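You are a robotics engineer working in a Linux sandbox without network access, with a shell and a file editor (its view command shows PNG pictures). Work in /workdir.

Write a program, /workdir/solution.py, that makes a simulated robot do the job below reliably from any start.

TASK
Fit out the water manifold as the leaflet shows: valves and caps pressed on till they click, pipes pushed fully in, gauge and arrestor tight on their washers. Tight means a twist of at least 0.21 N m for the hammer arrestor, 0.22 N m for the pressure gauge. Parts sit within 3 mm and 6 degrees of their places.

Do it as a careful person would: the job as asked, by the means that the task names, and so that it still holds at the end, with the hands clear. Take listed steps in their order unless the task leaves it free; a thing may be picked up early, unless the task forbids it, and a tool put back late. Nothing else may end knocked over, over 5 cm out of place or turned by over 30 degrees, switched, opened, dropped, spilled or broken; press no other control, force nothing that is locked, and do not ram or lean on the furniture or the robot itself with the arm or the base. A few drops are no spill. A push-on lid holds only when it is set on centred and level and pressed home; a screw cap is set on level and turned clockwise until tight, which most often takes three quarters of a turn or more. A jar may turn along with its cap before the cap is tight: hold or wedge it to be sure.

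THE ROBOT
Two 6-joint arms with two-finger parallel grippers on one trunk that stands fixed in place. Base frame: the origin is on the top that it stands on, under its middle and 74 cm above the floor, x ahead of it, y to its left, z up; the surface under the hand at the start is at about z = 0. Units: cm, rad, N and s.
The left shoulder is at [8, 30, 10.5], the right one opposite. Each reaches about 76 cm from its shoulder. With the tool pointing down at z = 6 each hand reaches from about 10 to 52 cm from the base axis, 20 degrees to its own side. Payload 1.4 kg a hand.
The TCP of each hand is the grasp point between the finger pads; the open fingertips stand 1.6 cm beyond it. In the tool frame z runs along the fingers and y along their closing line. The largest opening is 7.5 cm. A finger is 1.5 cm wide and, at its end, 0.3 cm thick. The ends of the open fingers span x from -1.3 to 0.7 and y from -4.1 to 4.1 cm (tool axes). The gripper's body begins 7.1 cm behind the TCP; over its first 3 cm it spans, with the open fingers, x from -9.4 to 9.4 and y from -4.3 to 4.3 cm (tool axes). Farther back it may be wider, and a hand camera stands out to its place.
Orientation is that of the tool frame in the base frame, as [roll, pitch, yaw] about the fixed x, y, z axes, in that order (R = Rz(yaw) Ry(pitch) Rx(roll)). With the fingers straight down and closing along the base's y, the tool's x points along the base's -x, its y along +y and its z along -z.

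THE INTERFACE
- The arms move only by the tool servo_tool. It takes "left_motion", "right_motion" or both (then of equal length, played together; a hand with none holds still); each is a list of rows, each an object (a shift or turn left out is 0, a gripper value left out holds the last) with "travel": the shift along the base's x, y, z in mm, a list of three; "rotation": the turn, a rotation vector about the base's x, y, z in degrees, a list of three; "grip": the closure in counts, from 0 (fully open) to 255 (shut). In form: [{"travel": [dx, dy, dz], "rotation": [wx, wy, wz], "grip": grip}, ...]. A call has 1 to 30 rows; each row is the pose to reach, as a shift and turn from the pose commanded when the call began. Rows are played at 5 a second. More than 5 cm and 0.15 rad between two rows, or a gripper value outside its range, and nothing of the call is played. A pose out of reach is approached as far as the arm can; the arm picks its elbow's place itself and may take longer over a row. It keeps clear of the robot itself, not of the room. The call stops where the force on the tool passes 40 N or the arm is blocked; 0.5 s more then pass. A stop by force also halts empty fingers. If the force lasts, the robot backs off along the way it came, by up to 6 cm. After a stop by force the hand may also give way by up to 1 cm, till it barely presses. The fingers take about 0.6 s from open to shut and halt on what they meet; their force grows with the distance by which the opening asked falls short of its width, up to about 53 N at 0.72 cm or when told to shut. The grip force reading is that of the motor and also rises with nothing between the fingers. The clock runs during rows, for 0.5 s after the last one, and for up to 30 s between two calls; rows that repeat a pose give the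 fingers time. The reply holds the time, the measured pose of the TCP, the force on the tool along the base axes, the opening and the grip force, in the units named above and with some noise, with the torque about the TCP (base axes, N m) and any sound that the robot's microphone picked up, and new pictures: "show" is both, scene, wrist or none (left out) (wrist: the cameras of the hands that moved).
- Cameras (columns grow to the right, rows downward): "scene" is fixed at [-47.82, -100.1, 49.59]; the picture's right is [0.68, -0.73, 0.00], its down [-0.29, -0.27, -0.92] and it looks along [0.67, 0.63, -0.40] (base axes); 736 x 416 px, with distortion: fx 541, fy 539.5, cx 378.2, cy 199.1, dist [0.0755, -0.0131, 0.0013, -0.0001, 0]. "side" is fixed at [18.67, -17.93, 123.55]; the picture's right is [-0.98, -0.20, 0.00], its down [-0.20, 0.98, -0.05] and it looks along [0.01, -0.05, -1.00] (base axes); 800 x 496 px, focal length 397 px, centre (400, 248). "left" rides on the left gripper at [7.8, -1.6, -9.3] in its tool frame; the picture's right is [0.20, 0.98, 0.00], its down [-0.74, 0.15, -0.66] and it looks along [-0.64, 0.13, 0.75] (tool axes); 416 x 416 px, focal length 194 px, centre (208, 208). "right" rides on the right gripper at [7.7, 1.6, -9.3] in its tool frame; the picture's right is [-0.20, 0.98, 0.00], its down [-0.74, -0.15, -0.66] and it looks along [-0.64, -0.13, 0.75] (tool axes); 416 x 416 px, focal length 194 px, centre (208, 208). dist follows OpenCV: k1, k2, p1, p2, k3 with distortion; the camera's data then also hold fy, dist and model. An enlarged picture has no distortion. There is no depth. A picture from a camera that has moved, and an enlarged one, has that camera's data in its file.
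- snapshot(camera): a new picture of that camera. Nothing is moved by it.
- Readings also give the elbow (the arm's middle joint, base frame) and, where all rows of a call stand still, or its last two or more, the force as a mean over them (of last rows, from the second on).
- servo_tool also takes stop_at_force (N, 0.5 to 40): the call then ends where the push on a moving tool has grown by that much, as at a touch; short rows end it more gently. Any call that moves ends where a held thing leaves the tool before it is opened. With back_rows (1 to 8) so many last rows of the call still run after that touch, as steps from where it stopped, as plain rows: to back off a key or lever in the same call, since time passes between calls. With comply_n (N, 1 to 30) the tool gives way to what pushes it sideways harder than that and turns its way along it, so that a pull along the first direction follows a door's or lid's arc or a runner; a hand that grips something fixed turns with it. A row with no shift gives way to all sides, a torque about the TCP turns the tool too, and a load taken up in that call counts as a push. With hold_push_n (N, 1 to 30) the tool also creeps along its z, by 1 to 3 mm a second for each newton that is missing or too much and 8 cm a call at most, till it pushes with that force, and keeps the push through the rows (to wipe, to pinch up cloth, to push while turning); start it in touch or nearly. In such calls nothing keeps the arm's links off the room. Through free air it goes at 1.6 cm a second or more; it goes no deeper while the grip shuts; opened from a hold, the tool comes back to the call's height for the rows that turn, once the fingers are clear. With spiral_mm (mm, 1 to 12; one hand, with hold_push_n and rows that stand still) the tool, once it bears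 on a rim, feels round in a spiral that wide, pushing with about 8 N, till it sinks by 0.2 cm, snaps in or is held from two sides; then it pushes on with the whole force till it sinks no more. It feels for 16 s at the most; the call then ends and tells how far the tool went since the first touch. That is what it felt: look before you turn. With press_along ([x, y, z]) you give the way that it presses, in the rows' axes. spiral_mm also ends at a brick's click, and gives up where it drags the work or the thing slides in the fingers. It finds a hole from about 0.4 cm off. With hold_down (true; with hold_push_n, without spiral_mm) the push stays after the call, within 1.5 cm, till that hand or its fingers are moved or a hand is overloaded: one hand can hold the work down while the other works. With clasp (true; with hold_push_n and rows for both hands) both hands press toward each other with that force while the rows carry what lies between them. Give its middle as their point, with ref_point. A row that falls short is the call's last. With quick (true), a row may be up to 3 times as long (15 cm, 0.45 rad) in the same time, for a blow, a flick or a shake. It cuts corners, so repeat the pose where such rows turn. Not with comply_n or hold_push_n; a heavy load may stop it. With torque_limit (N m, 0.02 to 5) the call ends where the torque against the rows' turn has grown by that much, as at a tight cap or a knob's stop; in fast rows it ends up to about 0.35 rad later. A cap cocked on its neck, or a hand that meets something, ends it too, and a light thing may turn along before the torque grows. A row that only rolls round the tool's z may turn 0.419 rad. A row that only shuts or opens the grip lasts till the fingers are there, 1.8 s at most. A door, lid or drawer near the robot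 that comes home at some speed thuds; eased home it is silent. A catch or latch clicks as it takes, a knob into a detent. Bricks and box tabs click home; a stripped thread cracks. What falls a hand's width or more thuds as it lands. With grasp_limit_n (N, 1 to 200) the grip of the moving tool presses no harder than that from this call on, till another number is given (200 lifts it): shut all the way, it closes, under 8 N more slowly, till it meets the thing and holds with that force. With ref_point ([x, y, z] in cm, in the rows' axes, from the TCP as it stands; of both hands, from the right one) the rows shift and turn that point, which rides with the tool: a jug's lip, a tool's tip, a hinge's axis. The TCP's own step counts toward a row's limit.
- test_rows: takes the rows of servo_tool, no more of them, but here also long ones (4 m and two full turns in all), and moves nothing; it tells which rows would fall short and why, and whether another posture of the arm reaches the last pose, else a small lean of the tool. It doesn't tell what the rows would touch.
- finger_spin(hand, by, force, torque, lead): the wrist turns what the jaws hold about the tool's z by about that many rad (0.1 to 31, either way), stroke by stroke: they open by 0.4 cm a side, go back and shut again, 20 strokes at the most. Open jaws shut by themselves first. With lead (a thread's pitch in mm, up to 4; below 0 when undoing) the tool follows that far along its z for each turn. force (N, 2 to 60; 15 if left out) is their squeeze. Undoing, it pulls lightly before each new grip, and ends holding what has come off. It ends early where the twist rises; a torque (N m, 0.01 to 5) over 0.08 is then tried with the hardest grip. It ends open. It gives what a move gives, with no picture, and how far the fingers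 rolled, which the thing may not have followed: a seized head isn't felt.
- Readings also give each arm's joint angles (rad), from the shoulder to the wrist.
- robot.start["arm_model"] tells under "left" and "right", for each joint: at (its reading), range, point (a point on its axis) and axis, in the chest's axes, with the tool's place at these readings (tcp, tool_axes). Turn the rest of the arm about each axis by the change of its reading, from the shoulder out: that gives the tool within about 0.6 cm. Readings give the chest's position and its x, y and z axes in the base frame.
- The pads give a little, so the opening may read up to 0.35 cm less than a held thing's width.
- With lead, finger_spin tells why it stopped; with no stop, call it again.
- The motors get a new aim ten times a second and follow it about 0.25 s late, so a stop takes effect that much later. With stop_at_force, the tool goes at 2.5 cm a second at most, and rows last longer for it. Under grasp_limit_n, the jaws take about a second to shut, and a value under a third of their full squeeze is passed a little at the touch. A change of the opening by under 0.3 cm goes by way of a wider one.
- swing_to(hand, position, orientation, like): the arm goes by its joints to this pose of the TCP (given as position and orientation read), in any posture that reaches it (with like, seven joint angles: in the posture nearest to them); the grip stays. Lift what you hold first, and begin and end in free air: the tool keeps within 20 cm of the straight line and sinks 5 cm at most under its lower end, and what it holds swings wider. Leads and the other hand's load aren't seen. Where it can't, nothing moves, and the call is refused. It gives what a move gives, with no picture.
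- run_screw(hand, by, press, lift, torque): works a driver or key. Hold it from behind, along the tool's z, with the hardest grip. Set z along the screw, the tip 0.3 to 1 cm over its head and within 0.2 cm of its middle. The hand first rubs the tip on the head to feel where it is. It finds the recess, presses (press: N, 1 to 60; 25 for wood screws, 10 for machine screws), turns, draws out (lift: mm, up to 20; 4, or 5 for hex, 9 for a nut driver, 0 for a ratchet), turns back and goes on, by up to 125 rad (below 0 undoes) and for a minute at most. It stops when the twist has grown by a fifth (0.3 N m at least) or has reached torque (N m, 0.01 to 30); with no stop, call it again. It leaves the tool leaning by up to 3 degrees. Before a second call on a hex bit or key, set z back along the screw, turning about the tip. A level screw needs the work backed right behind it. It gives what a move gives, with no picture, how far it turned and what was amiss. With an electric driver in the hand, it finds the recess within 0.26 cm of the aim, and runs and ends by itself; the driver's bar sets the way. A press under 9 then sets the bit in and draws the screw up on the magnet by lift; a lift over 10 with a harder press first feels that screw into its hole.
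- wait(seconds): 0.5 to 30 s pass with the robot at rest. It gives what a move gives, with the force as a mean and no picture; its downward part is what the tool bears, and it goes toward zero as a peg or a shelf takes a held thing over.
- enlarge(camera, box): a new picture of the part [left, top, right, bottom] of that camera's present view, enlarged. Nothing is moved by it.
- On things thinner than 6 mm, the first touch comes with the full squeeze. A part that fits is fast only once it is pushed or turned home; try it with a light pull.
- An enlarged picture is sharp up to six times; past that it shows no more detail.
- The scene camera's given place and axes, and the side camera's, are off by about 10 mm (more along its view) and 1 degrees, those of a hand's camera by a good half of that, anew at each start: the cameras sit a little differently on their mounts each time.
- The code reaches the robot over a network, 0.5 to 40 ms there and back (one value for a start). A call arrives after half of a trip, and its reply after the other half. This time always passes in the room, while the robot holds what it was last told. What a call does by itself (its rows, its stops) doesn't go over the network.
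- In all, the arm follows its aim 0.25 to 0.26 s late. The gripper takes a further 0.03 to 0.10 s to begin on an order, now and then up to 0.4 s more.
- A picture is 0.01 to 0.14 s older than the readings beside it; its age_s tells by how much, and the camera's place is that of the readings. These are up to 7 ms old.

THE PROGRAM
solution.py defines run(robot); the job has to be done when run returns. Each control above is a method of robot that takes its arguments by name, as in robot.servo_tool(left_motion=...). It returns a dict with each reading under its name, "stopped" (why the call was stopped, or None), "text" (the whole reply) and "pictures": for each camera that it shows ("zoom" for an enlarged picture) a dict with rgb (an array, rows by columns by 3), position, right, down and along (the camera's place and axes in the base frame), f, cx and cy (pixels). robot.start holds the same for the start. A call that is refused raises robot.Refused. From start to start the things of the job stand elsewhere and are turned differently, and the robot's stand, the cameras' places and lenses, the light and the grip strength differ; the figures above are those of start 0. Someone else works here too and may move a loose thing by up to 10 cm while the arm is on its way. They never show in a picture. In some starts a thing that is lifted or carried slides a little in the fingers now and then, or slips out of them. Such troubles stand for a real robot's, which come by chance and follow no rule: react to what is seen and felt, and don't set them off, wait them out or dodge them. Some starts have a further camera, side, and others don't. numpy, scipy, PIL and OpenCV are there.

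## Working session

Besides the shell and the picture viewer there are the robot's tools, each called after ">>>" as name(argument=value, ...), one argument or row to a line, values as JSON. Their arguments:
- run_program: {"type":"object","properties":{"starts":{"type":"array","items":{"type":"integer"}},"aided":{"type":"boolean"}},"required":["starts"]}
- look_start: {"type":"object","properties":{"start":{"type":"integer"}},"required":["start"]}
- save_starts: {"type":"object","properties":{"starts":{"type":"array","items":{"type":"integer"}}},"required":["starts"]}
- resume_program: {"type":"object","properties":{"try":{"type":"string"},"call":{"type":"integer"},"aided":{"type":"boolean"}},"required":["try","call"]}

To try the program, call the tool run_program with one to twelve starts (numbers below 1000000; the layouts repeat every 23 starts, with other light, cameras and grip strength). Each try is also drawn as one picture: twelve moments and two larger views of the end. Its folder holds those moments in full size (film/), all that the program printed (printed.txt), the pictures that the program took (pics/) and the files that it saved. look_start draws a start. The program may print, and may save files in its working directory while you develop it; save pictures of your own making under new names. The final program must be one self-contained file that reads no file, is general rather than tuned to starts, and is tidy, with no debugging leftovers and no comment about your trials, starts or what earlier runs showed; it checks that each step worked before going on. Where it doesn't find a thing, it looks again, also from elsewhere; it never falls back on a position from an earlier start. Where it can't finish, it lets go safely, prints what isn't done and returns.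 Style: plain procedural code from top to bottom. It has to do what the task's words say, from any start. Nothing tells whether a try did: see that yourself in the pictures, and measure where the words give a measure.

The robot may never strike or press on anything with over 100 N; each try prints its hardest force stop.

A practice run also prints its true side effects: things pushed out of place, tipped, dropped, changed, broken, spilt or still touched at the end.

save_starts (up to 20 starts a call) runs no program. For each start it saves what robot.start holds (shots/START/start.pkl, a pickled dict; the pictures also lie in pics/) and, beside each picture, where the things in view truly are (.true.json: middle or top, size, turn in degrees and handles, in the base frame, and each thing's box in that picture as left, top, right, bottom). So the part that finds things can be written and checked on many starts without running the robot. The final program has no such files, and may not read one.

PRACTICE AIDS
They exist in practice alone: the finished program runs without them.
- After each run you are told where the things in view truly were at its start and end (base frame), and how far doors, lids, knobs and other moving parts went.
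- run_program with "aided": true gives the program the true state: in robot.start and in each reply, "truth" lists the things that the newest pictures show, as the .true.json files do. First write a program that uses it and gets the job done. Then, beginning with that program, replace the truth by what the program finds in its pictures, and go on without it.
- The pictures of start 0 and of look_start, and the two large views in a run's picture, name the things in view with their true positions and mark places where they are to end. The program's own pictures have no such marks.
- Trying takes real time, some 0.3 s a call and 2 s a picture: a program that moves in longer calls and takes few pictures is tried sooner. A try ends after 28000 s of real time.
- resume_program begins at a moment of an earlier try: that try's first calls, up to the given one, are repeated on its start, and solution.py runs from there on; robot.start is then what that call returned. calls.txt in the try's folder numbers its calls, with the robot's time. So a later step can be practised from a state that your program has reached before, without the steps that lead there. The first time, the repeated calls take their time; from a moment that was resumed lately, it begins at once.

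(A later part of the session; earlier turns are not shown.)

```bash
cd /workdir; cat src/10_base.py src/20_models.py src/30_vision.py
```

```text
"""Fit out the water manifold as its leaflet shows.

Lengths are in cm and poses are 4 x 4 matrices. The world frame is the manifold's own: its origin
lies on the table under the middle of the plate, y points to the HOT end and the labels face -x.
"""
import itertools

import cv2
import numpy as np
from numpy.linalg import inv, norm
from scipy.spatial import ConvexHull
from scipy.spatial.transform import Rotation
from devlog import log, keep, mark  #D

X, Y, Z = range(3)
SAME = np.eye(4)
UP = np.array([0.0, 0.0, 1.0])
QUARTER = np.pi / 2


# ---------------------------------------------------------------- poses

def at(x=0.0, y=0.0, z=0.0):
    pose = np.eye(4)
    pose[:3, 3] = x, y, z
    return pose


def turn(axis, angle):
    """The turn about one of the axes; an array of angles gives an array of poses."""
    pose = np.zeros(np.shape(angle) + (4, 4)) + SAME
    i, j = (axis + 1) % 3, (axis + 2) % 3
    pose[..., i, i] = pose[..., j, j] = np.cos(angle)
    pose[..., j, i] = np.sin(angle)
    pose[..., i, j] = -np.sin(angle)
    return pose


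def all_round(axis, count):
    return turn(axis, np.arange(count) * 2 * np.pi / count)


def apply(pose, points):
    return np.asarray(points, float) @ pose[:3, :3].T + pose[:3, 3]


def unit(vectors):
    return vectors / (norm(vectors, axis=-1, keepdims=True) + 1e-12)


def nudge(pose, step, pivot=None):
    """The pose turned by the rotation vector step[:3] about the pivot, and shifted by step[3:]."""
    pivot = pose[:3, 3] if pivot is None else pivot
    change = np.eye(4)
    change[:3, :3] = Rotation.from_rotvec(step[:3]).as_matrix()
    change[:3, 3] = pivot + step[3:] - change[:3, :3] @ pivot
    return change @ pose


def gap(start, end):
    """The step that nudges one pose into another."""
    turned_by = Rotation.from_matrix(end[..., :3, :3] @ np.swapaxes(start[..., :3, :3], -1, -2))
    return np.concatenate([turned_by.as_rotvec(), end[..., :3, 3] - start[..., :3, 3]], axis=-1)


def nearest(poses, pose):
    """Of several poses, the one that is turned most like the given one."""
    return poses[np.argmax((poses[:, :3, :3] * pose[:3, :3]).sum(axis=(1, 2)))]


# ---------------------------------------------------------------- shapes of the things

def rod(paint, radius, low, high, bevels=(0.0, 0.0), pose=SAME, sides=36):
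    """A convex piece that is round about the z axis of the pose, with bevelled ends."""
    profile = {(radius - bevels[0], low), (radius, low + bevels[0]),
               (radius, high - bevels[1]), (radius - bevels[1], high)}
    points = np.vstack([(all_round(Z, sides) @ at(r, 0, z))[:, :3, 3] for r, z in sorted(profile)])
    return {"paint": paint, "points": apply(pose, points), "frame": pose @ at(z=(low + high) / 2),
            "half": np.array([radius, radius, (high - low) / 2]), "corner": radius}


def block(paint, one, other, bevel=0.0, pose=SAME):
    """A box between two corners, with bevelled edges."""
    low, high = np.minimum(one, other), np.maximum(one, other)
    points = [corner for inset in (1 - np.eye(3)) * bevel
              for corner in itertools.product(*zip(low + inset, high - inset))]
    return {"paint": paint, "points": apply(pose, points), "frame": pose @ at(*(low + high) / 2),
            "half": (high - low) / 2, "corner": 0.0}


def shape(pieces, step=0.2):
    """Join convex pieces. An edge sample holds its place, direction, two face normals and sharpness."""
    edges = []
    for piece in pieces:
        hull = ConvexHull(piece["points"])
        normals = hull.equations[:, :3]
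        for face, corner in np.argwhere(hull.neighbors > np.arange(len(normals))[:, None]):
            one, other = normals[face], normals[hull.neighbors[face, corner]]
            a, b = piece["points"][np.delete(hull.simplices[face], corner)]
            if one @ other < 0.99999 and norm(b - a) > 0.06:
                count = max(1, round(norm(b - a) / step))
                rest = [*unit(b - a), *one, *other, one @ other < 0.87]
                edges += [[*(a + (b - a) * (k + 0.5) / count), *rest] for k in range(count)]
        piece["planes"] = np.unique(hull.equations.round(6), axis=0)
        piece["middle"] = (piece["points"].min(0) + piece["points"].max(0)) / 2
        piece["size"] = norm(piece["points"] - piece["middle"], axis=1).max()
    points = np.vstack([piece["points"] for piece in pieces])
    middle = (points.min(0) + points.max(0)) / 2
    return {"pieces": pieces, "edges": np.random.default_rng(0).permutation(edges), "points": points,
            "low": points.min(0), "high": points.max(0), "middle": middle, "size": norm(points - middle, axis=1).max()}


STUBS = (14.7, 9.3, 3.9, -3.9, -9.3, -14.7)
BOSS_Y, BOSS_TOP, BOSS_SEAT = 21.5, 7.18, 5.45
STUB_TOP, STUB_SEAT = 7.6, 5.42
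OUTLET = at(z=3.66) @ turn(X, QUARTER)


def manifold_shape():
    pieces = [block("white", (-4.84, -25.55, 0), (4.84, 25.55, 1.53), 0.12)]
    for end, paint in ((1, "red"), (-1, "blue")):
        pieces += [block(paint, (-4.37, end * 8.35, 1), (-2.64, end * 17.26, 1.54)),
                   rod("copper", 1.26, 1.63, 23.96, (0.25, 0.25), at(z=3.61) @ turn(X, -end * QUARTER)),
                   rod("brass", 1.68, 4.23, BOSS_SEAT, (0, 0.16), at(y=end * BOSS_Y), sides=6),
                   rod("brass", 0.98, 5, BOSS_TOP, (0, 0.1), at(y=end * BOSS_Y))]
        for x, y in itertools.product((-1.38, 1.38), (end * 6.61, end * 18.1)):
            pieces.append(block(paint, (x - 0.46, y - 0.56, 1), (x + 0.46, y + 0.56, 4.36), 0.13))
    for y in STUBS:
        pieces += [rod("copper", 1.22, 4, STUB_SEAT, (0, 0.15), at(y=y)),
                   rod("copper", 0.8, 5, STUB_TOP, (0, 0.14), at(y=y))]
    return shape(pieces, 0.3)


def finger_shape(side):
    """One finger, with its pad in the plane y = 0. A level is z, two bounds of x and two of y."""
    levels = [(1.42, -0.39, 0.5, 0, 0.156), (1.265, -0.64, 0.72, -0.016, 0.195), (-1.37, -2.96, 0.744, 0.078, 0.66),
              (-5.2, -5.9, 0.78, 0.205, 2.225), (-6.2, -6.8, 0.42, 0.33, 2.48)]
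    rings = [[(x, side * y, z) for x in (back, front) for y in (inner, outer)]
             for z, back, front, inner, outer in levels]
    finger = shape([{"paint": "black", "points": np.vstack(part)} for part in (rings[:3], rings[2:])], 0.08)
    edges = finger["edges"]
    true_edge = (edges[:, Z] > -6.1) & (edges[:, X] > -5.3) & ((abs(edges[:, 5]) > 0.05) | (edges[:, Z] > 0))
    finger["edges"] = edges[true_edge] * ([1] * 12 + [0])
    return finger


SHAPES = {
    "manifold": manifold_shape(),
    "washer": shape([rod("green", 1.6, 0, 0.5, sides=60), rod("hole", 1.08, -0.001, 0.501, sides=48)]),
    "arrestor": shape([rod("brass", 1.57, 0, 2.08), rod("copper", 1.385, 1, 8.8, (0, 0.5))]),
    "gauge": shape([rod("brass", 1.55, 0, 3), rod("black", 2.58, 2.15, 4.4, (0.22, 0.22), sides=60),
                    rod("white", 2.34, 4.3, 4.401, sides=60)]),
    "cap": shape([rod("black", 1.26, 0, 2.78, (0, 0.13))]),
    "valve": shape([rod("black", 1.4, 0, 0.48, (0.08, 0)), rod("brass", 1.4, 0.48, 5.16, (0, 0.15)),
                    rod("brass", 0.9, 5, 5.62, pose=turn(Z, QUARTER), sides=6),
                    block("steel", (-0.33, -0.33, 5), (0.33, 0.33, 6.78)),
                    rod("brass", 1.21, 1.23, 3.32, pose=OUTLET), rod("black", 1.25, 3.32, 3.81, (0, 0.1), OUTLET),
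                    rod("hole", 0.95, 3, 3.82, pose=OUTLET)]),
    "pipe": shape([rod("colour", 0.8, -4.5, 4.5), rod("hole", 0.62, -4.501, 4.501)]),
    "handle": shape([block("colour", (-2, -0.8, 0), (2, 0.8, 1.8), 0.29)], 0.12),
    "finger+": finger_shape(1),
    "finger-": finger_shape(-1),
    "palm": shape([block("black", (-9.4, -6.3, -10.2), (1.0, 6.3, -6.4))]),
}


# ---------------------------------------------------------------- fitting shapes to pictures

def pixels(view, points):
    """Where points given in the camera's frame lie in the picture."""
    return points[..., :2] / np.maximum(points[..., 2:], 0.1) * view["f"] + view["centre"]


def hidden(kind, eye, points, margin):
    """Which points a shape hides from the eye; all are given in the shape's frame."""
    found = np.zeros(len(points), bool)
    rays = points - eye
    lengths, ways = norm(rays, axis=1), unit(rays)
    for piece in SHAPES[kind]["pieces"]:
        middle, planes = piece["middle"] - eye, piece["planes"]
        along = np.clip(ways @ middle, 0, lengths)
        near = np.flatnonzero((norm(middle - ways * along[:, None], axis=1) < piece["size"] + 0.2) & ~found)
        if len(near):
            slope = rays[near] @ planes[:, :3].T + 1e-12
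            cross = -(planes[:, :3] @ eye + planes[:, 3] - margin) / slope
            found[near] = np.where(slope < 0, cross, 0).max(1) < np.where(slope > 0, cross, 1).min(1).clip(max=1)
    return found


def outline(view, kind, pose, screens, most):
    """The visible edge samples of a thing: world places, pixels, normals in the picture and weights."""
    edges = SHAPES[kind]["edges"]
    to_camera = inv(view["eye"]) @ pose
    eye = inv(to_camera)[:3, 3]
    sight = unit(eye - edges[:, :3])
    one, other = (sight * edges[:, 6:9]).sum(1), (sight * edges[:, 9:12]).sum(1)
    weight = np.where(one * other < 0, 1.0, 0.6 * (one > 0.05) * (other > 0.05) * edges[:, 12])
    local = apply(to_camera, edges[:, :3])
    spots = pixels(view, local)
    framed = (local[:, Z] > 2) & (spots > 3).all(1) & (spots < len(view["rgb"]) - 4).all(1)
    chosen = np.flatnonzero((weight > 0) & framed)[:2 * most]
    chosen = chosen[~hidden(kind, eye, edges[chosen, :3], -0.015)]
    for screen in screens:
        into = inv(screen["pose"]) @ pose
        chosen = chosen[~hidden(screen["kind"], apply(into, eye), apply(into, edges[chosen, :3]), 0.12)]
    chosen = chosen[:most]
    ahead = pixels(view, apply(to_camera, edges[chosen, :3] + 0.01 * edges[chosen, 3:6]))
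    normals = unit(ahead - spots[chosen])[:, ::-1] * [1, -1]
    return apply(pose, edges[chosen, :3]), spots[chosen], normals, weight[chosen]


def edges_near(view, spots, normals, reach):
    """Offsets and strengths of the five best picture edges along each normal."""
    if "slopes" not in view:
        light = np.log(cv2.GaussianBlur(view["rgb"].astype(np.float32), (0, 0), 0.9) + 20)
        view["slopes"] = [cv2.Sobel(light, -1, dx, 1 - dx, scale=1 / 8) for dx in (1, 0)]
    steps = np.arange(-reach, reach + 1)
    lines = (spots[:, None] + normals[:, None] * steps[:, None]).astype(np.float32)
    gx, gy = (cv2.remap(slope, lines, None, cv2.INTER_LINEAR) for slope in view["slopes"])
    nx, ny = normals.T.astype(np.float32)[:, :, None, None]
    across, along = norm(gx * nx + gy * ny, axis=2), norm(gx * ny - gy * nx, axis=2)
    before, here, after = across[:, :-2], across[:, 1:-1], across[:, 2:]
    peak = (here > before) & (here >= after)
    strength = peak * np.maximum(here - 1.5 * along[:, 1:-1], 0) ** 2
    strength = strength / (strength + 0.06 ** 2)
    offsets = steps[1:-1] + 0.5 * peak * (after - before) / np.maximum(2 * here - after - before, 1e-6)
    best = np.argsort(-strength, axis=1)[:, :5]
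    return np.take_along_axis(offsets, best, 1), np.take_along_axis(strength, best, 1)


def edge_terms(view, kind, pose, screens, pivot, reach, most):
    """How the outline moves in the picture with a nudge of the pose, and the picture edges near it."""
    points, spots, normals, weight = outline(view, kind, pose, screens, most)
    if len(points) < 12:
        return None
    local = apply(inv(view["eye"]), points)
    rates = np.c_[normals, -(normals * local[:, :2]).sum(1) / local[:, Z]] * (view["f"] / local[:, 2:])
    rates = rates @ view["eye"][:3, :3].T
    return np.c_[np.cross(points - pivot, rates), rates], *edges_near(view, spots, normals, reach), weight


def fit(sights, pose, spread, reaches, pivot=None, most=400):
    """Move a pose till its outlines lie on the pictures' edges.

    A sight is a view, a kind of shape, that shape's place on the pose and the things that may hide it.
    The spread tells how far the pose may be off. Gives the pose, the share of the outline that was
    matched and the information matrix of the measurement.
    """
    pivot = pose[:3, 3] if pivot is None else pivot
    prior, total = np.diag(1 / np.square(spread)), np.zeros(6)
    for reach in reaches:
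        terms = [edge_terms(view, kind, pose @ place, screens, pivot + total[3:], reach, most)
                 for view, kind, place, screens in sights]
        if not any(terms):
            return pose, 0.0, np.zeros((6, 6))
        rates, offsets, strength, weight = (np.concatenate(column) for column in zip(*filter(None, terms)))
        step = np.zeros(6)
        for blur in np.geomspace(reach / 2, max(0.7, reach / 6), 6):
            match = strength * np.exp(-0.5 * ((offsets - (rates @ step)[:, None]) / blur) ** 2)
            pull = (match * offsets).sum(1) / (match.sum(1) + 1e-9)
            trust = weight * match.sum(1) / (match.sum(1) + 0.2) / (10 * blur ** 2)
            information = rates.T @ (rates * trust[:, None])
            step = np.linalg.solve(information + prior, rates.T @ (trust * pull) - prior @ total)
        pose = nudge(pose, step, pivot + total[3:])
        total += step
    return pose, np.average(match.max(1), weights=weight), information
```

```bash
cd /workdir; cat src/40_arm.py src/50_look.py
```

```text
# ---------------------------------------------------------------- the arms' geometry

LINKS = ((at(z=10.5), Z), (at(x=2), Y), (at(z=26.4), Y), (at(x=-6, z=24.5), Y), (at(z=7.4), X), (SAME, Z))
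FLANGE_TO_TOOL = at(4.4, 0, 16.63)
LOWEST = np.array([-2.58, -1.535, 0.035, -1.535, -1.535, -2.059])
HIGHEST = np.array([2.58, 2.059, 3.054, 1.535, 1.535, 2.059])
WEIGHTS = ((1, 13.7, (0, 0, 13.2)), (2, 9.8, (-3, 0, 12.25)), (3, 4.4, (5, 0, 5)), (4, 3.9, (0, 0, 0)),
           (5, 5.9, (0.3, 0, 7)))
STIFFNESS = np.array([95, 95, 95, 10, 10, 10.0])
SAG = np.radians([0, 0.07, 0.12, 0.37, 0.6, 0])
PLAY = np.radians([0.14, 0.05, 0.02, 0.03, 0.03, 0.04])
# What an arm's calibration holds: its stand, the joints' offsets, sag and play, and the camera's seat.
TRIM_SPREAD = np.r_[0.01, 0.01, 0.1, 3, 3, 1, np.radians([0.01, 1.5, 1.5, 4, 4, 4]), SAG / 2 + 1e-6, PLAY / 2,
                    0.01, 0.01, 0.01, 0.1, 0.1, 0.1]


def chain(joints):
    """The frames of the six links and of the tool, on the arm's own foot."""
    frames = [SAME]
    for k, (link, axis) in enumerate(LINKS):
        frames.append(frames[-1] @ link @ turn(axis, joints[..., k]))
    return frames[1:] + [frames[-1] @ FLANGE_TO_TOOL]


def solve(tool):
    """The joint angles for tool poses given on the arm's own foot; NaN where out of reach."""
    wrist = (tool @ inv(FLANGE_TO_TOOL))[..., :3, 3]
    swing = np.arctan2(wrist[..., Y], wrist[..., X])
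    hand = turn(Z, -swing) @ tool
    pitch = np.arctan2(hand[..., 0, 2], hand[..., 2, 2]) % (2 * np.pi)
    out = np.hypot(wrist[..., X], wrist[..., Y]) - 2 - 7.4 * np.sin(pitch)
    high = wrist[..., Z] - 10.5 - 7.4 * np.cos(pitch)
    upper, fore = 26.4, np.hypot(24.5, 6)
    cosine = (out ** 2 + high ** 2 - upper ** 2 - fore ** 2) / (2 * upper * fore)
    bend = np.arccos(np.where(abs(cosine) < 0.995, cosine, np.nan))
    shoulder = np.arctan2(out, high) - np.arctan2(fore * np.sin(bend), upper + fore * cosine)
    elbow = bend + np.arctan2(6, 24.5)
    return np.stack([swing, shoulder, elbow, pitch - shoulder - elbow, -np.arcsin(hand[..., 1, 2].clip(-1, 1)),
                     np.arctan2(hand[..., 1, 0], hand[..., 1, 1])], axis=-1)


def leeway(joints):
    """How far the joints are from their nearest limit; negative where they cannot be taken."""
    return np.nan_to_num(np.minimum(joints - LOWEST, HIGHEST - joints).min(-1), nan=-1.0)


def torques(frames, point, force):
    """The joint torques (N m) that a force at a point on the arm amounts to."""
    return np.stack([(np.cross(point - frame[..., :3, 3], force) * frame[..., :3, axis]).sum(-1) / 100
                     for frame, (_, axis) in zip(frames, LINKS)], axis=-1)


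def own_weight(joints):
    frames = chain(joints)
    return sum(torques(frames, (frames[link] @ at(*middle))[..., :3, 3], -weight * UP) * (np.arange(6) <= link)
               for link, weight, middle in WEIGHTS)


def joint_error(trim, load, way=0.0):
    """By how much the true joint angles exceed their readings."""
    slack = np.radians(0.15) * np.tanh(load / 0.05) * (np.arange(6) == 4)
    return trim[6:12] + (SAG + trim[12:18]) * load + slack - (PLAY + trim[18:24]) * way


def true_tool(arm, trim, joints, load, way):
    tool = chain(joints + joint_error(trim, load, way))[-1]
    return nudge(arm["stand"], trim[:6]) @ tool @ nudge(SAME, trim[24:])


def tool_at(arm, joints, way=0.0):
    """The tool's true pose in the world at these joint readings."""
    return true_tool(arm, arm["trim"], joints, own_weight(joints), way)


def tool_now(arm):
    return tool_at(arm, arm["joints"], arm["way"])


def joints_for(arm, tool):
    """The joint readings at which the tool truly has this pose in the world."""
    trim = arm["trim"]
    joints = solve(inv(nudge(arm["stand"], trim[:6])) @ tool @ inv(nudge(SAME, trim[24:])))
    return joints - joint_error(trim, own_weight(joints - trim[6:12]))


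def calibrate(arm):
    """Fit the arm's trim to all the places where its camera has seen the manifold."""
    joints, way, tools, pivots, roots = (np.array(column) for column in zip(*arm["fixes"]))
    load = own_weight(joints)
    spots = inv(tools) @ np.array([at(*pivot) for pivot in pivots])

    def misfit(trim):
        return np.einsum("nij,nj->ni", roots, gap(tools @ spots, true_tool(arm, trim, joints, load, way) @ spots))

    trim = arm["trim"]
    for softness in (30, 6, 3):
        now = misfit(trim)
        weight = np.repeat(1 / (1 + (now ** 2).sum(1) / softness ** 2), 6) ** 0.5
        rates = np.array([(misfit(trim + 1e-5 * e) - now).ravel() / 1e-5 for e in np.eye(len(trim))])
        trim = trim - np.linalg.solve(rates * weight @ rates.T + np.diag(TRIM_SPREAD ** -2),
                                      rates * weight @ now.ravel() + trim / TRIM_SPREAD ** 2)
    arm["trim"] = trim
    log("calibrate", arm["name"], len(joints), np.sort(norm(misfit(trim), axis=1))[[0, len(joints) // 2, -1]])  #D


# ---------------------------------------------------------------- moving an arm

def new_arm(robot, name):
    side = 1 if name == "left" else -1
    arm = {"robot": robot, "name": name, "side": side, "foot": at(6, 30 * side), "stand": at(6, 30 * side),
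           "trim": np.zeros(len(TRIM_SPREAD)), "fixes": [], "way": np.zeros(6), "load": None, "heard": "",
           "lag": np.full(6, 0.007), "doubt": np.tile(np.diag([0.006, 0.004]) ** 2, (6, 1, 1))}
    take_reading(arm, robot.start)
    arm["aim"] = arm["joints"]
    picture = robot.start["pictures"][name]
    camera = at(*picture["position"])
    camera[:3, :3] = Rotation.from_matrix(np.c_[picture["right"], picture["down"], picture["along"]]).as_matrix()
    arm["camera"] = inv(arm["foot"] @ chain(arm["joints"])[-1]) @ camera
    arm["lens"] = {"f": picture["f"], "centre": np.array([picture["cx"], picture["cy"]]), "size": len(picture["rgb"])}
    return arm


def take_reading(arm, reply):
    name = arm["name"]
    tool = at(*reply[name + "_position"])
    tool[:3, :3] = Rotation.from_euler("xyz", reply[name + "_orientation"]).as_matrix()
    arm["joints"] = solve(inv(arm["foot"]) @ tool)
    arm["width"] = reply[name + "_width"]
    arm["force"] = np.array(reply.get(name + "_mean force", reply[name + "_wrist_force"]))
    arm["heard"] += reply.get("text", "").lower()
    arm["reply"] = reply  #D


def row_count(path):
    """How many rows each step of a joint path needs at full speed."""
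    tools = chain(np.asarray(path))[-1]
    steps = gap(tools[:-1], tools[1:])
    return np.maximum.reduce([norm(steps[:, :3], axis=1) / 0.14, norm(steps[:, 3:], axis=1) / 4.6,
                              abs(np.diff(path, axis=0)).max(1) / 0.25])


def play(arm, path, **options):
    """Command one row for each set of joint angles. Tells whether all of them were played."""
    path = np.clip([arm["aim"], *path], LOWEST - 0.02, HIGHEST + 0.02)
    path[0] = arm["aim"]
    path = [row for a, b, count in zip(path, path[1:], row_count(path))
            for row in np.linspace(a, b, int(count * 0.97) + 2)[1:]]
    for first in range(0, len(path), 30):
        part = np.array([arm["aim"], *path[first:first + 30]])
        tools = chain(part)[-1]
        rows = [{"rotation": np.degrees(step[:3]).tolist(), "travel": (10 * step[3:]).tolist()}
                for step in gap(tools[0], tools[1:])]
        reply = arm["robot"].servo_tool(**{arm["name"] + "_motion": rows}, **options)
        take_reading(arm, reply)
        if reply["stopped"] or "out of reach" in reply["text"]:
            arm["aim"] = arm["joints"]
            arm["doubt"][:, 0, 0] = 0.05 ** 2
            return False
        arm["aim"] = part[-1]
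    return True


def learn_friction(arm, way):
    """Kalman step on each joint's aim and friction lag, from where it came to rest going that way."""
    surprise = arm["aim"] - arm["joints"] - arm["lag"] * way
    rates = np.c_[np.ones(6), way]
    gain = np.einsum("nij,nj->ni", arm["doubt"], rates)
    scatter = (gain * rates).sum(1) + np.where(way == 0, 0.012, 0.003) ** 2
    scatter = np.maximum(scatter, surprise ** 2 / 9)
    arm["aim"] = arm["aim"] - gain[:, 0] / scatter * surprise
    arm["lag"] = np.clip(arm["lag"] + gain[:, 1] / scatter * surprise, 0, 0.03)
    arm["doubt"] -= gain[:, None] * gain[..., None] / scatter[:, None, None]
    arm["doubt"][:, 0, 0] += 0.0003 ** 2 + (abs(surprise) - 0.012).clip(0, 0.01) ** 2


def follow(arm, route, speed=1.0):
    """Go through free air along a joint path, easing in and out and leading the joints' friction."""
    route = np.array([arm["joints"], *route])
    fine = np.vstack([np.linspace(a, b, 8, endpoint=False) for a, b in zip(route, route[1:])] + [route[-1]])
    marks = np.r_[0, np.cumsum(row_count(fine) + 1e-6)]
    count = int(marks[-1] / speed) + 4
    pace = np.minimum(np.minimum(np.arange(1, count + 1) / 2, np.arange(count, 0, -1) / 3.5 - 0.15), 1)
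    path = np.array([np.interp(np.cumsum(pace) / pace.sum() * marks[-1], marks, joint) for joint in fine.T]).T
    ways = [np.clip((arm["aim"] - arm["joints"]) / (arm["lag"] + 1e-4), -1, 1)]
    for step in np.diff([route[0], *path], axis=0):
        ways.append(np.clip(ways[-1] + step / 0.002, -1, 1))
    last_stretch = path[-1] - [route[0], *path][-min(count + 1, 7)]
    path = path + arm["lag"] * ways[1:]
    if not play(arm, [*path, path[-1]]):
        return False
    way = np.sign(last_stretch) * (last_stretch * ways[-1] > 0.015)
    arm["way"] = np.where(way == 0, arm["way"], way)
    log("  follow", len(path), "miss", (1000 * (arm["joints"] - route[-1])).round(), "way", way, "lag", (1000 * arm["lag"]).round(), arm["force"])  #D
    if norm(arm["force"]) < 7:
        learn_friction(arm, way)
    return True


def eased(arm, tool, most=0.5):
    """The joints for a pose, with the tool leant outward about its tip as far as the wrist needs."""
    outward = tool[:3, 3] - arm["stand"][:3, 3]
    hinge = at(*tool[:3, 3]) @ turn(Z, np.arctan2(outward[Y], outward[X]))
    choices = joints_for(arm, hinge @ turn(Y, -np.arange(0, most, 0.01)) @ inv(hinge) @ tool)
    return choices[np.argmax(leeway(choices).clip(max=0.02).round(2))]


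def line(arm, start, end):
    """The joint path that takes the tool straight from one pose toward another, as far as it can."""
    step = gap(start, end)
    shares = np.linspace(0, 1, int(norm(step[3:]) / 1.5 + 10 * norm(step[:3])) + 2)[1:]
    path = np.array([eased(arm, nudge(start, share * step)) for share in shares])
    return path[np.cumprod(leeway(path) > -0.05) > 0].clip(LOWEST, HIGHEST)


def slide(arm, tool, speed=0.4):
    path = line(arm, tool_now(arm), tool)
    return len(path) > 0 and follow(arm, path, speed)


def settle(arm, tool, back, spot, tolerance=0.05):
    """Run up to a pose from a little way back till a spot on the tool lands where it should."""
    way = unit(back)
    goal = joints_for(arm, tool)
    run_up = eased(arm, at(*back) @ tool) - goal
    run_up = np.where(run_up < 0, -1, 1) * np.maximum(abs(np.nan_to_num(run_up)), 0.03)
    lead = np.zeros(6)
    for attempt in range(6):
        follow(arm, [goal + run_up], 0.5)
        follow(arm, [goal + lead], 0.2)
        miss = apply(tool_now(arm), spot) - apply(tool, spot)
        log("  settle", miss)  #D
        if norm(miss - 0.7 * (miss @ way) * way) < tolerance * (1 + attempt / 4):
            break
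        lead += 0.3 * (goal - arm["joints"])


def set_jaws(arm, width, force=200):
    """Open the jaws to a width, or shut them (width 0) with at most that force."""
    rows = [{"grip": int(np.clip(round(255 * (1 - width / 7.5)), 0, 255))}] * 3
    take_reading(arm, arm["robot"].servo_tool(**{arm["name"] + "_motion": rows}, grasp_limit_n=force))


# ---------------------------------------------------------------- looking through a hand's camera

MANIFOLD = {"kind": "manifold", "pose": SAME}


def photograph(arm, point=None, span=0.0):
    """A view from the hand's camera; given a point, enlarged to show that span around it."""
    tool, lens = tool_now(arm), arm["lens"]
    eye = tool @ arm["camera"]
    if point is None:
        picture = arm["robot"].snapshot(camera=arm["name"])["pictures"][arm["name"]]
    else:
        local = apply(inv(eye), point)
        half = int(np.clip(span / 2 * lens["f"] / max(local[Z], 1), 36, lens["size"] / 2))
        left, top = np.clip(pixels(lens, local) - half, 0, lens["size"] - 2 * half).astype(int).tolist()
        box = [left, top, left + 2 * half, top + 2 * half]
        picture = arm["robot"].enlarge(camera=arm["name"], box=box)["pictures"]["zoom"]
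    view = {"rgb": np.asarray(picture["rgb"]), "f": picture["f"], "eye": eye, "camera": arm["camera"],
            "centre": np.array([picture["cx"], picture["cy"]]) - 0.5,
            "joints": arm["joints"], "way": arm["way"], "width": arm["width"]}
    keep(view, arm, picture)  #D
    return view


def tool_in(view):
    return view["eye"] @ inv(view["camera"])


def hand_in(view):
    """The pieces of the hand that hide things from its own camera."""
    tool, half = tool_in(view), view["width"] / 2
    return [{"kind": "finger+", "pose": tool @ at(y=half)}, {"kind": "finger-", "pose": tool @ at(y=-half)},
            {"kind": "palm", "pose": tool}]


def find_fingers(arm):
    """Measure where the camera sits on the hand from the outlines of the fingers."""
    sights = []
    for width in (1.5, 4.0, 7.0):
        set_jaws(arm, width)
        view = dict(photograph(arm, tool_now(arm)[:3, 3], 16), eye=arm["camera"])
        one, other, _ = hand_in(view)
        sights += [(view, one["kind"], one["pose"], [other]), (view, other["kind"], other["pose"], [one])]
    fits = [fit(sights, at(x, y), [0.015] * 3 + [0.5] * 3, (16, 10, 6, 4), most=100)
            for x, y in itertools.product((-0.6, 0, 0.6), repeat=2)]
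    rough = max(fits, key=lambda found: found[1])[0]
    hand, score, _ = fit(sights, at(*rough[:3, 3]), [0.015] * 3 + [0.5] * 3, (8, 5, 3, 3))
    log("fingers", score, gap(SAME, hand))  #D
    arm["camera"] = inv(hand) @ arm["camera"]
    return score > 0.4


def take_fix(arm, view, screens, spread=(0.006, 0.15), reaches=(8, 5, 3, 3)):
    """Correct the view's place by the manifold that it shows, and note that for the calibration."""
    screens = hand_in(view) + screens
    points = outline(view, "manifold", SAME, screens, 400)[0]
    if len(points) < 120:
        return False
    pivot = points.mean(0)
    pose, score, information = fit([(view, "manifold", SAME, screens)], SAME, np.repeat(spread, 3), reaches, pivot, 900)
    log("  fix", view["id"], len(points), round(score, 2), gap(at(*pivot), pose @ at(*pivot)) * ([57.3] * 3 + [1] * 3))  #D
    if score < 0.3:
        return False
    view["eye"] = inv(pose) @ view["eye"]
    scatter = inv(information + 1e-3 * np.eye(6)) + np.diag(np.repeat([0.002, 0.05], 3) ** 2)
    arm["fixes"].append((view["joints"], view["way"], tool_in(view), pivot, np.linalg.cholesky(inv(scatter)).T))
    return True
```

```bash
cd /workdir; cat src/60_plan.py src/65_grasp.py src/70_handle.py
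```

```text
# ---------------------------------------------------------------- keeping clear of things

def beads(one, other, radius):
    """A row of balls (x, y, z, radius) between two points."""
    count = int(norm(np.subtract(other, one)) / max(radius, 0.5)) + 2
    return np.linspace((*one, radius), (*other, radius), count)


def moved(pose, balls):
    return np.c_[apply(pose, balls[:, :3]), balls[:, 3]]


def finger_balls():
    rows = []
    for z in (1.45, 1.0, 0.5, 0, -0.6, -1.3, -2.1, -3, -4, -5, -6.2):
        radius = np.interp(-z, (-1.45, 1.37, 5.2, 6.2), (0.15, 0.4, 1.25, 1.5))
        back = np.interp(-z, (-1.45, 1.37, 6.2), (-1.0, -3.2, -9.4))
        rows.append(beads((back + radius, radius, z), (0.75 - radius, radius, z), radius))
    return np.vstack(rows)


FINGER_BALLS = finger_balls()
HAND_BALLS = np.vstack([beads((x, -3.2, -8.7), (x, 3.2, -8.7), 2.2) for x in (-7.8, -5.5, -3.2, -0.9)]
                       + [beads((-4.4, 0, -12), (-4.4, 0, -19), 3.8), beads((-2, 0, -14), (8, 0, -12), 1.8)])
LINK_BALLS = {1: beads((0, 0, 8), (0, 0, 26.4), 5.0), 2: beads((-6, 0, 2), (-6, 0, 24.5), 4.8),
              3: np.vstack([beads((0, 0, 0), (7, 0, 3), 4.0), beads((4, 0, 7.4), (7.5, 0, 7.4), 4.4)])}


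def hand_balls(arm, width):
    finger = FINGER_BALLS + (0, width / 2, 0, 0)
    return np.vstack([finger, finger * (1, -1, 1, 1), HAND_BALLS, (8.5, -1.6 * arm["side"], -10.4, 2.3)])


def arm_balls(arm, path, width, load=None):
    """The balls that the arm, its hand and its load fill along a joint path."""
    hand = hand_balls(arm, width)
    if load:
        points = apply(load["held"], SHAPES[load["kind"]]["edges"][:60, :3])
        hand = np.vstack([hand, np.c_[points, np.full(len(points), 0.05)]])
    path = np.atleast_2d(path)
    frames, stand = chain(path + arm["trim"][6:12]), nudge(arm["stand"], arm["trim"][:6])
    return np.vstack([moved(tool, hand) for tool in tool_at(arm, path)]
                     + [moved(stand @ frame, balls) for link, balls in LINK_BALLS.items() for frame in frames[link]])


def clearance(balls, things, enough=2.0):
    """The least distance from the balls to the things, if that is under enough."""
    least = enough
    for thing in things:
        model = SHAPES[thing["kind"]]
        local = moved(inv(thing["pose"]), balls)
        outside = np.maximum(model["low"] - local[:, :3], local[:, :3] - model["high"]).max(1)
        local = local[outside - local[:, 3] < least]
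        for piece in model["pieces"] if len(local) else ():
            beyond = abs(apply(inv(piece["frame"]), local[:, :3])) - piece["half"]
            flat = beyond[:, :2] + piece["corner"]
            both = np.c_[norm(flat.clip(0), axis=1) + flat.max(1).clip(max=0) - piece["corner"], beyond[:, Z]]
            least = min(least, (norm(both.clip(0), axis=1) + both.max(1).clip(max=0) - local[:, 3]).min())
    return least


def headroom(balls):
    return (balls[:, Z] - balls[:, 3]).min()


def around(job, *but):
    """All that stands on the table, except what is in a hand and the things named."""
    left_out = [id(thing) for thing in (*but, *(arm["load"] for arm in job["arms"]))]
    return [thing for thing in job["fixtures"] + job["parts"] if id(thing) not in left_out]


def free_room(job, arm, path):
    balls = arm_balls(arm, path, arm["width"], arm["load"])
    return min(clearance(balls, around(job)), headroom(balls))


def find_route(job, arm, goal):
    """A joint path to the goal that passes well over everything, or None."""
    start = arm["joints"]
    ends = [min(free_room(job, arm, end), 2.0) - 0.15 for end in (start, goal)]

    def clear(one, other, room):
        count = int(2.5 * row_count([one, (one + other) / 2, other]).sum()) + 3
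        return leeway(other) > -0.05 and free_room(job, arm, np.linspace(one, other, count)) >= room

    def perches(end, room):
        raised = [eased(arm, at(z=rise) @ tool_at(arm, end), 1.4) for rise in (4, 9, 15, 23)]
        folded = [np.r_[end[0], -0.5, 1.6, 1.0, 0.0, end[5]], np.r_[end[0], 0.0, 1.2, 0.8, 0.0, end[5]]]
        return [end] + [perch for perch in raised + folded if leeway(perch) > 0 and clear(end, perch, room)]

    routes = [[one, other] for one, other in itertools.product(perches(start, ends[0]), perches(goal, ends[1]))]
    routes.sort(key=lambda route: row_count([start, *route, goal]).sum())
    for room in (1.85, min(ends)):
        for one, other in routes:
            if clear(one, other, room):
                return [one, other, goal]
    return None


def travel(job, arm, goal):
    route = find_route(job, arm, goal) if leeway(goal) > -0.02 else None
    log(" travel", arm["name"], goal, route and row_count([arm["joints"], *route]))  #D
    return route is not None and follow(arm, route, 0.8 if arm["load"] else 1.0)


def viewpoints(job, arm, point, distance, slant=0.2, heading=None):
    """Free postures from which the camera sees a point past the fingers, the handiest first."""
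    bearing, lean, roll, far = (grid.ravel() for grid in np.meshgrid(
        np.arange(24) * np.pi / 12, np.arange(0.1, 1.2, 0.17), np.arange(16) * np.pi / 8, (1.0, 1.35)))
    eyes = at(*point) @ turn(Z, bearing) @ turn(Y, np.pi - lean) @ turn(Z, roll)
    eyes[:, :3, 3] -= eyes[:, :3, Z] * distance * far[:, None]
    joints = joints_for(arm, eyes @ turn(X, -0.45) @ inv(arm["camera"]))
    cost = 4 * abs(lean - slant) + 3 * far + 0.5 * norm(joints - arm["joints"], axis=1)
    if heading is not None:
        cost -= 2 * np.cos(bearing - heading)
    usable = np.flatnonzero(leeway(joints) > 0.04)
    return (joints[k] for k in usable[np.argsort(cost[usable])][:150] if free_room(job, arm, joints[k]) >= 2)


def face(job, arm, point, distance, slant=0.2, heading=None):
    """Bring the camera to bear on a point."""
    choices = itertools.islice(viewpoints(job, arm, point, distance, slant, heading), 5)
    return any(travel(job, arm, joints) for joints in choices)


# ---------------------------------------------------------------- choosing grasps

FLIP = np.array([SAME, turn(Y, np.pi)])
ROUND = all_round(Z, 24)
# The turns that leave a part looking the same.
ALIKE = {"washer": (FLIP[:, None] @ at(z=-0.25) @ ROUND).reshape(-1, 4, 4) + (at(z=0.25) - SAME),
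         "pipe": (FLIP[:, None] @ ROUND).reshape(-1, 4, 4), "arrestor": ROUND, "gauge": ROUND, "cap": ROUND,
         "valve": SAME[None], "handle": all_round(Z, 2)}
# Where a part can be pinched: a frame whose y is the closing line, the width there, how far beyond
# the TCP that frame lies, and what it costs to fit the part when held so.
PINCHES = {
    "washer": [(at(z=0.25), 3.2, 1.0, 0), (at(z=0.25), 3.2, 1.3, 1)],
    "arrestor": [(at(z=3.9), 2.77, 0.0, 0), (at(z=4.4), 2.77, 0.5, 1), (at(z=7), 2.77, 0.3, 4)],
    "gauge": [(at(z=3.27), 5.16, 0.2, 0), (at(z=3.27), 5.16, 0.7, 1)],
    "cap": [(at(z=1.7), 2.52, 0.3, 0), (at(z=1.5), 2.52, 0.6, 1)],
    "valve": [(at(z=z) @ turn(Z, yaw * QUARTER), 2.8, depth, cost)
              for z, yaws, depth, cost in ((3.6, (1, 3), 0.2, 0), (4.4, (1, 3), 0.4, 2), (1.4, (0, 2), 0.4, 9))
              for yaw in yaws],
    "pipe": [(at(z=z), 1.6, 0.95, cost) for z, cost in ((-2.2, 0), (-1, 1), (0, 2))],
    "handle": [(at(z=1.05), 1.6, 0.8, 0), (at(z=1.05) @ turn(Z, QUARTER), 4.0, 0.8, 3)],
}
# The turns in which a part can be set down on the table on its way.
RESTS = {"washer": [SAME], "arrestor": [SAME], "gauge": [SAME], "cap": [SAME, turn(Y, QUARTER)],
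         "valve": [SAME, turn(Y, QUARTER), turn(Y, -QUARTER)], "pipe": [turn(Y, QUARTER)],
         "handle": [SAME, turn(X, QUARTER)]}
HAND_CORNERS = np.array([(0.5, 0, 1.55, 1), (-0.5, 0, 1.55, 1), (-10, 0, -6, 1), (10.5, 0, -9, 1)]).T
SPARE = 1.8


def resting(kind, pose, level=0.0):
    """The pose raised or lowered till the part's lowest point is at that level."""
    return at(z=level - apply(pose, SHAPES[kind]["points"])[:, Z].min()) @ pose


def grasps(arm, kind):
    """The ways to hold a part, each with the tool's pose on it."""
    found = []
    for (frame, width, depth, cost), lean in itertools.product(PINCHES[kind], np.radians(np.arange(-180, 180, 10))):
        pose = frame @ turn(Y, np.pi + lean) @ at(z=-depth)
        if clearance(moved(pose, hand_balls(arm, width + 0.4)), [{"kind": kind, "pose": SAME}]) > 0.1:
            slant = abs(lean) - 1.9 if kind == "pipe" else lean
            found.append({"arm": arm, "pose": pose, "width": width,
                          "cost": cost + 10 * slant ** 2 if abs(slant) < 0.9 else np.inf})
    return found


def free_spots(job, part):
    """Bare places on the table that are handy for the one arm, for the other and for both."""
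    spots = np.array(list(itertools.product(np.arange(-22, 15, 3.0), np.arange(-45, 46, 3.0), [1.0], [0.0])))
    room = np.array([clearance(spot[None], around(job, part), 9.0) for spot in spots])
    reach = np.array([abs(norm(spots[:, :2] - arm["stand"][:2, 3], axis=1) - 32) for arm in job["arms"]])
    chosen = []
    for awkward in (*reach, reach.max(0), reach.max(0)):
        taken = [norm(spots - spot, axis=1) < 8 for spot in chosen]
        best = np.argmax(room - (awkward / 7) ** 2 - 99 * np.any([room < 4.5, *taken], axis=0))
        chosen.append(spots[best])
    return [at(*spot[:2]) for spot in chosen]


def crowding(job, part, place, grasp, joints):
    """What it costs that the open hand, coming down to this grasp, passes close to other things."""
    arm = grasp["arm"]
    balls = arm_balls(arm, joints, grasp["width"] + SPARE)
    if headroom(balls) < -0.05:
        return np.inf
    balls = np.vstack([balls, moved(at(z=2), balls), moved(at(z=5), balls)])
    if place is not None:
        balls = np.vstack([balls, moved(place, np.c_[SHAPES[part["kind"]]["edges"][:60, :3], np.full(60, 0.5)])])
    rooms = np.array([clearance(balls, [thing], 1.0) for thing in around(job, part)])
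    return np.inf if rooms.min() < -0.1 else 8 * ((1 - rooms) ** 2).sum() + 100 * (0.1 - rooms).clip(0).sum()


def plan(job, part, goal, stopovers):
    """The first move on the cheapest way to take a part to its goal, perhaps by way of the stopovers.

    A stage is a pose of the part; a hold is one grasp of it at one stage. Gives the move and the cost.
    """
    kind = part["kind"]
    stages = np.array([part["pose"], goal, *stopovers])
    ways = [grasp for arm in job["arms"] for grasp in grasps(arm, kind)]
    places = (stages[:, None] @ ALIKE[kind]).reshape(-1, 4, 4)
    stage_of = np.repeat(np.arange(len(stages)), len(ALIKE[kind]))
    right_way = (stage_of != 1) | (places[:, :3, Z] @ goal[:3, Z] > 0)
    holds = []
    for number, grasp in enumerate(ways):
        tools = places @ grasp["pose"]
        slope = abs(tools[:, Z, Y])
        fair = np.flatnonzero(right_way & (slope < 0.28) & (tools[:, Z, Z] < -0.2)
                              & ((tools[:, Z] @ HAND_CORNERS).min(1) > -0.1))
        joints = joints_for(grasp["arm"], tools[fair])
        slack = np.minimum(leeway(joints), leeway(joints_for(grasp["arm"], at(z=2.5) @ tools[fair])) + 0.03)
        cost = 30 * (0.25 - slack).clip(0) ** 2 + 4 * (1 + tools[fair, Z, Z]) + 10 * slope[fair]
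        holds.append(np.c_[fair, np.full(len(fair), number), cost + 0.1 * abs(joints[:, 5]), joints][slack > 0.04])
    holds = np.vstack(holds)
    place, way, cost = holds[:, 0].astype(int), holds[:, 1].astype(int), holds[:, 2]
    stage, checked = stage_of[place], set()

    def cheapest(values, groups, count):
        least = np.full(count, np.inf)
        np.minimum.at(least, groups, values)
        return least

    while len(checked) < 1500:
        puts = [np.where(stage == 1, cost + np.array([grasp["cost"] for grasp in ways])[way], np.inf)]
        takes = [cost + cheapest(puts[0], way, len(ways))[way]]
        for _ in range(3 if len(stopovers) else 0):
            puts.append(np.where(stage > 1, cost + 6 + cheapest(takes[-1], stage, len(stages))[stage], np.inf))
            takes.append(cost + cheapest(puts[-1], way, len(ways))[way])
        totals = [np.min(take[stage == 0], initial=np.inf) for take in takes]
        if min(totals) == np.inf:
            break
        steps, here = [], 0
        for level in range(np.argmin(totals), -1, -1):
            steps.append(np.argmin(np.where(stage == here, takes[level], np.inf)))
            steps.append(np.argmin(np.where(way == way[steps[-1]], puts[level], np.inf)))
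            here = stage[steps[-1]]
        if checked.issuperset(steps):
            grasp = ways[way[steps[0]]]
            log("plan", kind, len(holds), len(checked), totals, grasp["arm"]["name"], cost[steps], holds[steps, 3:])  #D
            return dict(grasp, start=places[place[steps[0]]], end=places[place[steps[1]]],
                        final=len(steps) == 2), min(totals)
        for k in set(steps) - checked:
            cost[k] += crowding(job, part, places[place[k]] if stage[k] > 1 else None, ways[way[k]], holds[k, 3:])
            checked.add(k)
    return None, np.inf


def next_move(job, part, goal):
    """How to take the part straight to its goal or, if that is too awkward, to a better place first."""
    move, cost = plan(job, part, goal, [])
    if cost > 16:
        kind = part["kind"]
        stopovers = [resting(kind, spot @ yaw @ rest) for spot in free_spots(job, part) for rest in RESTS[kind]
                     for yaw in all_round(Z, 1 if len(ALIKE[kind]) > 2 and rest[Z, Z] > 0.9 else 8)]
        move = plan(job, part, goal, stopovers)[0] or move
    return move


# ---------------------------------------------------------------- picking up and holding

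STANDING = np.array([0.004, 0.004, 0.3, 1.0, 1.0, 0.05])
IN_HAND = np.array([0.03, 0.1, 0.06, 0.25, 0.06, 0.2])
CLOSELY = (24, 14, 8, 5, 3, 3)


def middle(part):
    return apply(part["pose"], SHAPES[part["kind"]]["middle"])


def span(part):
    return 2 * SHAPES[part["kind"]]["size"] + 5


def screens_for(job, view, *but):
    """The things that stand in a view."""
    return [thing for thing in job["parts"] if all(thing is not other for other in but)
            and abs(pixels(view, apply(inv(view["eye"]), middle(thing))) - len(view["rgb"]) / 2).max() < 400]


def unspun(kind, pose, like):
    """A fitted pose without the spin about its axis that a round part picks up unseen."""
    if len(ALIKE[kind]) <= 2:
        return pose
    relative = inv(pose) @ like
    return pose @ turn(Z, np.arctan2(relative[1, 0] - relative[0, 1], relative[0, 0] + relative[1, 1]))


def check_place(job, arm, part, spread=STANDING):
    """Look closely at a part and correct its pose. Tells whether it is there."""
    view = photograph(arm, middle(part), span(part))
    sights = [(view, part["kind"], SAME, hand_in(view) + [MANIFOLD] + screens_for(job, view, part))]
    pose, score, _ = fit(sights, part["pose"], spread, CLOSELY)
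    pose = unspun(part["kind"], pose, part["pose"])
    log(" check_place", part["kind"], view["id"], score, gap(part["pose"], pose) * ([57.3] * 3 + [1] * 3), pose[:3, 3])  #D
    mark("fit%04d" % view["id"], (view["eye"], part["kind"], pose))  #D
    if score > 0.25:
        part["pose"] = pose
    return score > 0.25


def check_hold(arm, view):
    """Measure how the part sits between the fingers. Tells whether it is there."""
    part = arm["load"]
    view = dict(view, eye=arm["camera"])
    held, score, _ = fit([(view, part["kind"], SAME, hand_in(view))], part["held"], IN_HAND, CLOSELY[1:], np.zeros(3))
    held = unspun(part["kind"], held, part["held"])
    log(" check_hold", part["kind"], view["id"], score, gap(part["held"], held) * ([57.3] * 3 + [1] * 3), held[:3, 3], arm["width"])  #D
    mark("fit%04d" % view["id"], (view["eye"], part["kind"], held))  #D
    if score > 0.25:
        part["held"] = held
    return score > 0.25


def top_of(part):
    return apply(part["pose"], SHAPES[part["kind"]]["points"])[:, Z].max()


def pick_up(job, part, move):
    """Take a part from where it lies. Tells whether it is in the hand afterwards."""
    arm, grasp = move["arm"], move["pose"]
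    part["pose"] = move["start"]
    above = at(z=top_of(part) + 4 - (part["pose"] @ grasp)[Z, 3])
    set_jaws(arm, 7.5)
    if not travel(job, arm, eased(arm, above @ part["pose"] @ grasp)) or not check_place(job, arm, part):
        return False
    set_jaws(arm, move["width"] + SPARE)
    settle(arm, part["pose"] @ grasp, 2 * UP, UP, 0.08)
    check_place(job, arm, part)
    if norm(gap(tool_now(arm), part["pose"] @ grasp)[3:]) > 0.15:
        settle(arm, part["pose"] @ grasp, 1.5 * UP, UP, 0.08)
    held = inv(tool_now(arm)) @ part["pose"]
    log(" grasp off", gap(inv(grasp), held), arm["force"])  #D
    set_jaws(arm, 0)
    part["held"], arm["load"] = at(y=-apply(held @ grasp, (0, 0, 0))[Y]) @ held, part
    slide(arm, at(z=4) @ tool_now(arm))
    return check_hold(arm, photograph(arm, apply(tool_now(arm) @ part["held"], SHAPES[part["kind"]]["middle"]), span(part)))
```

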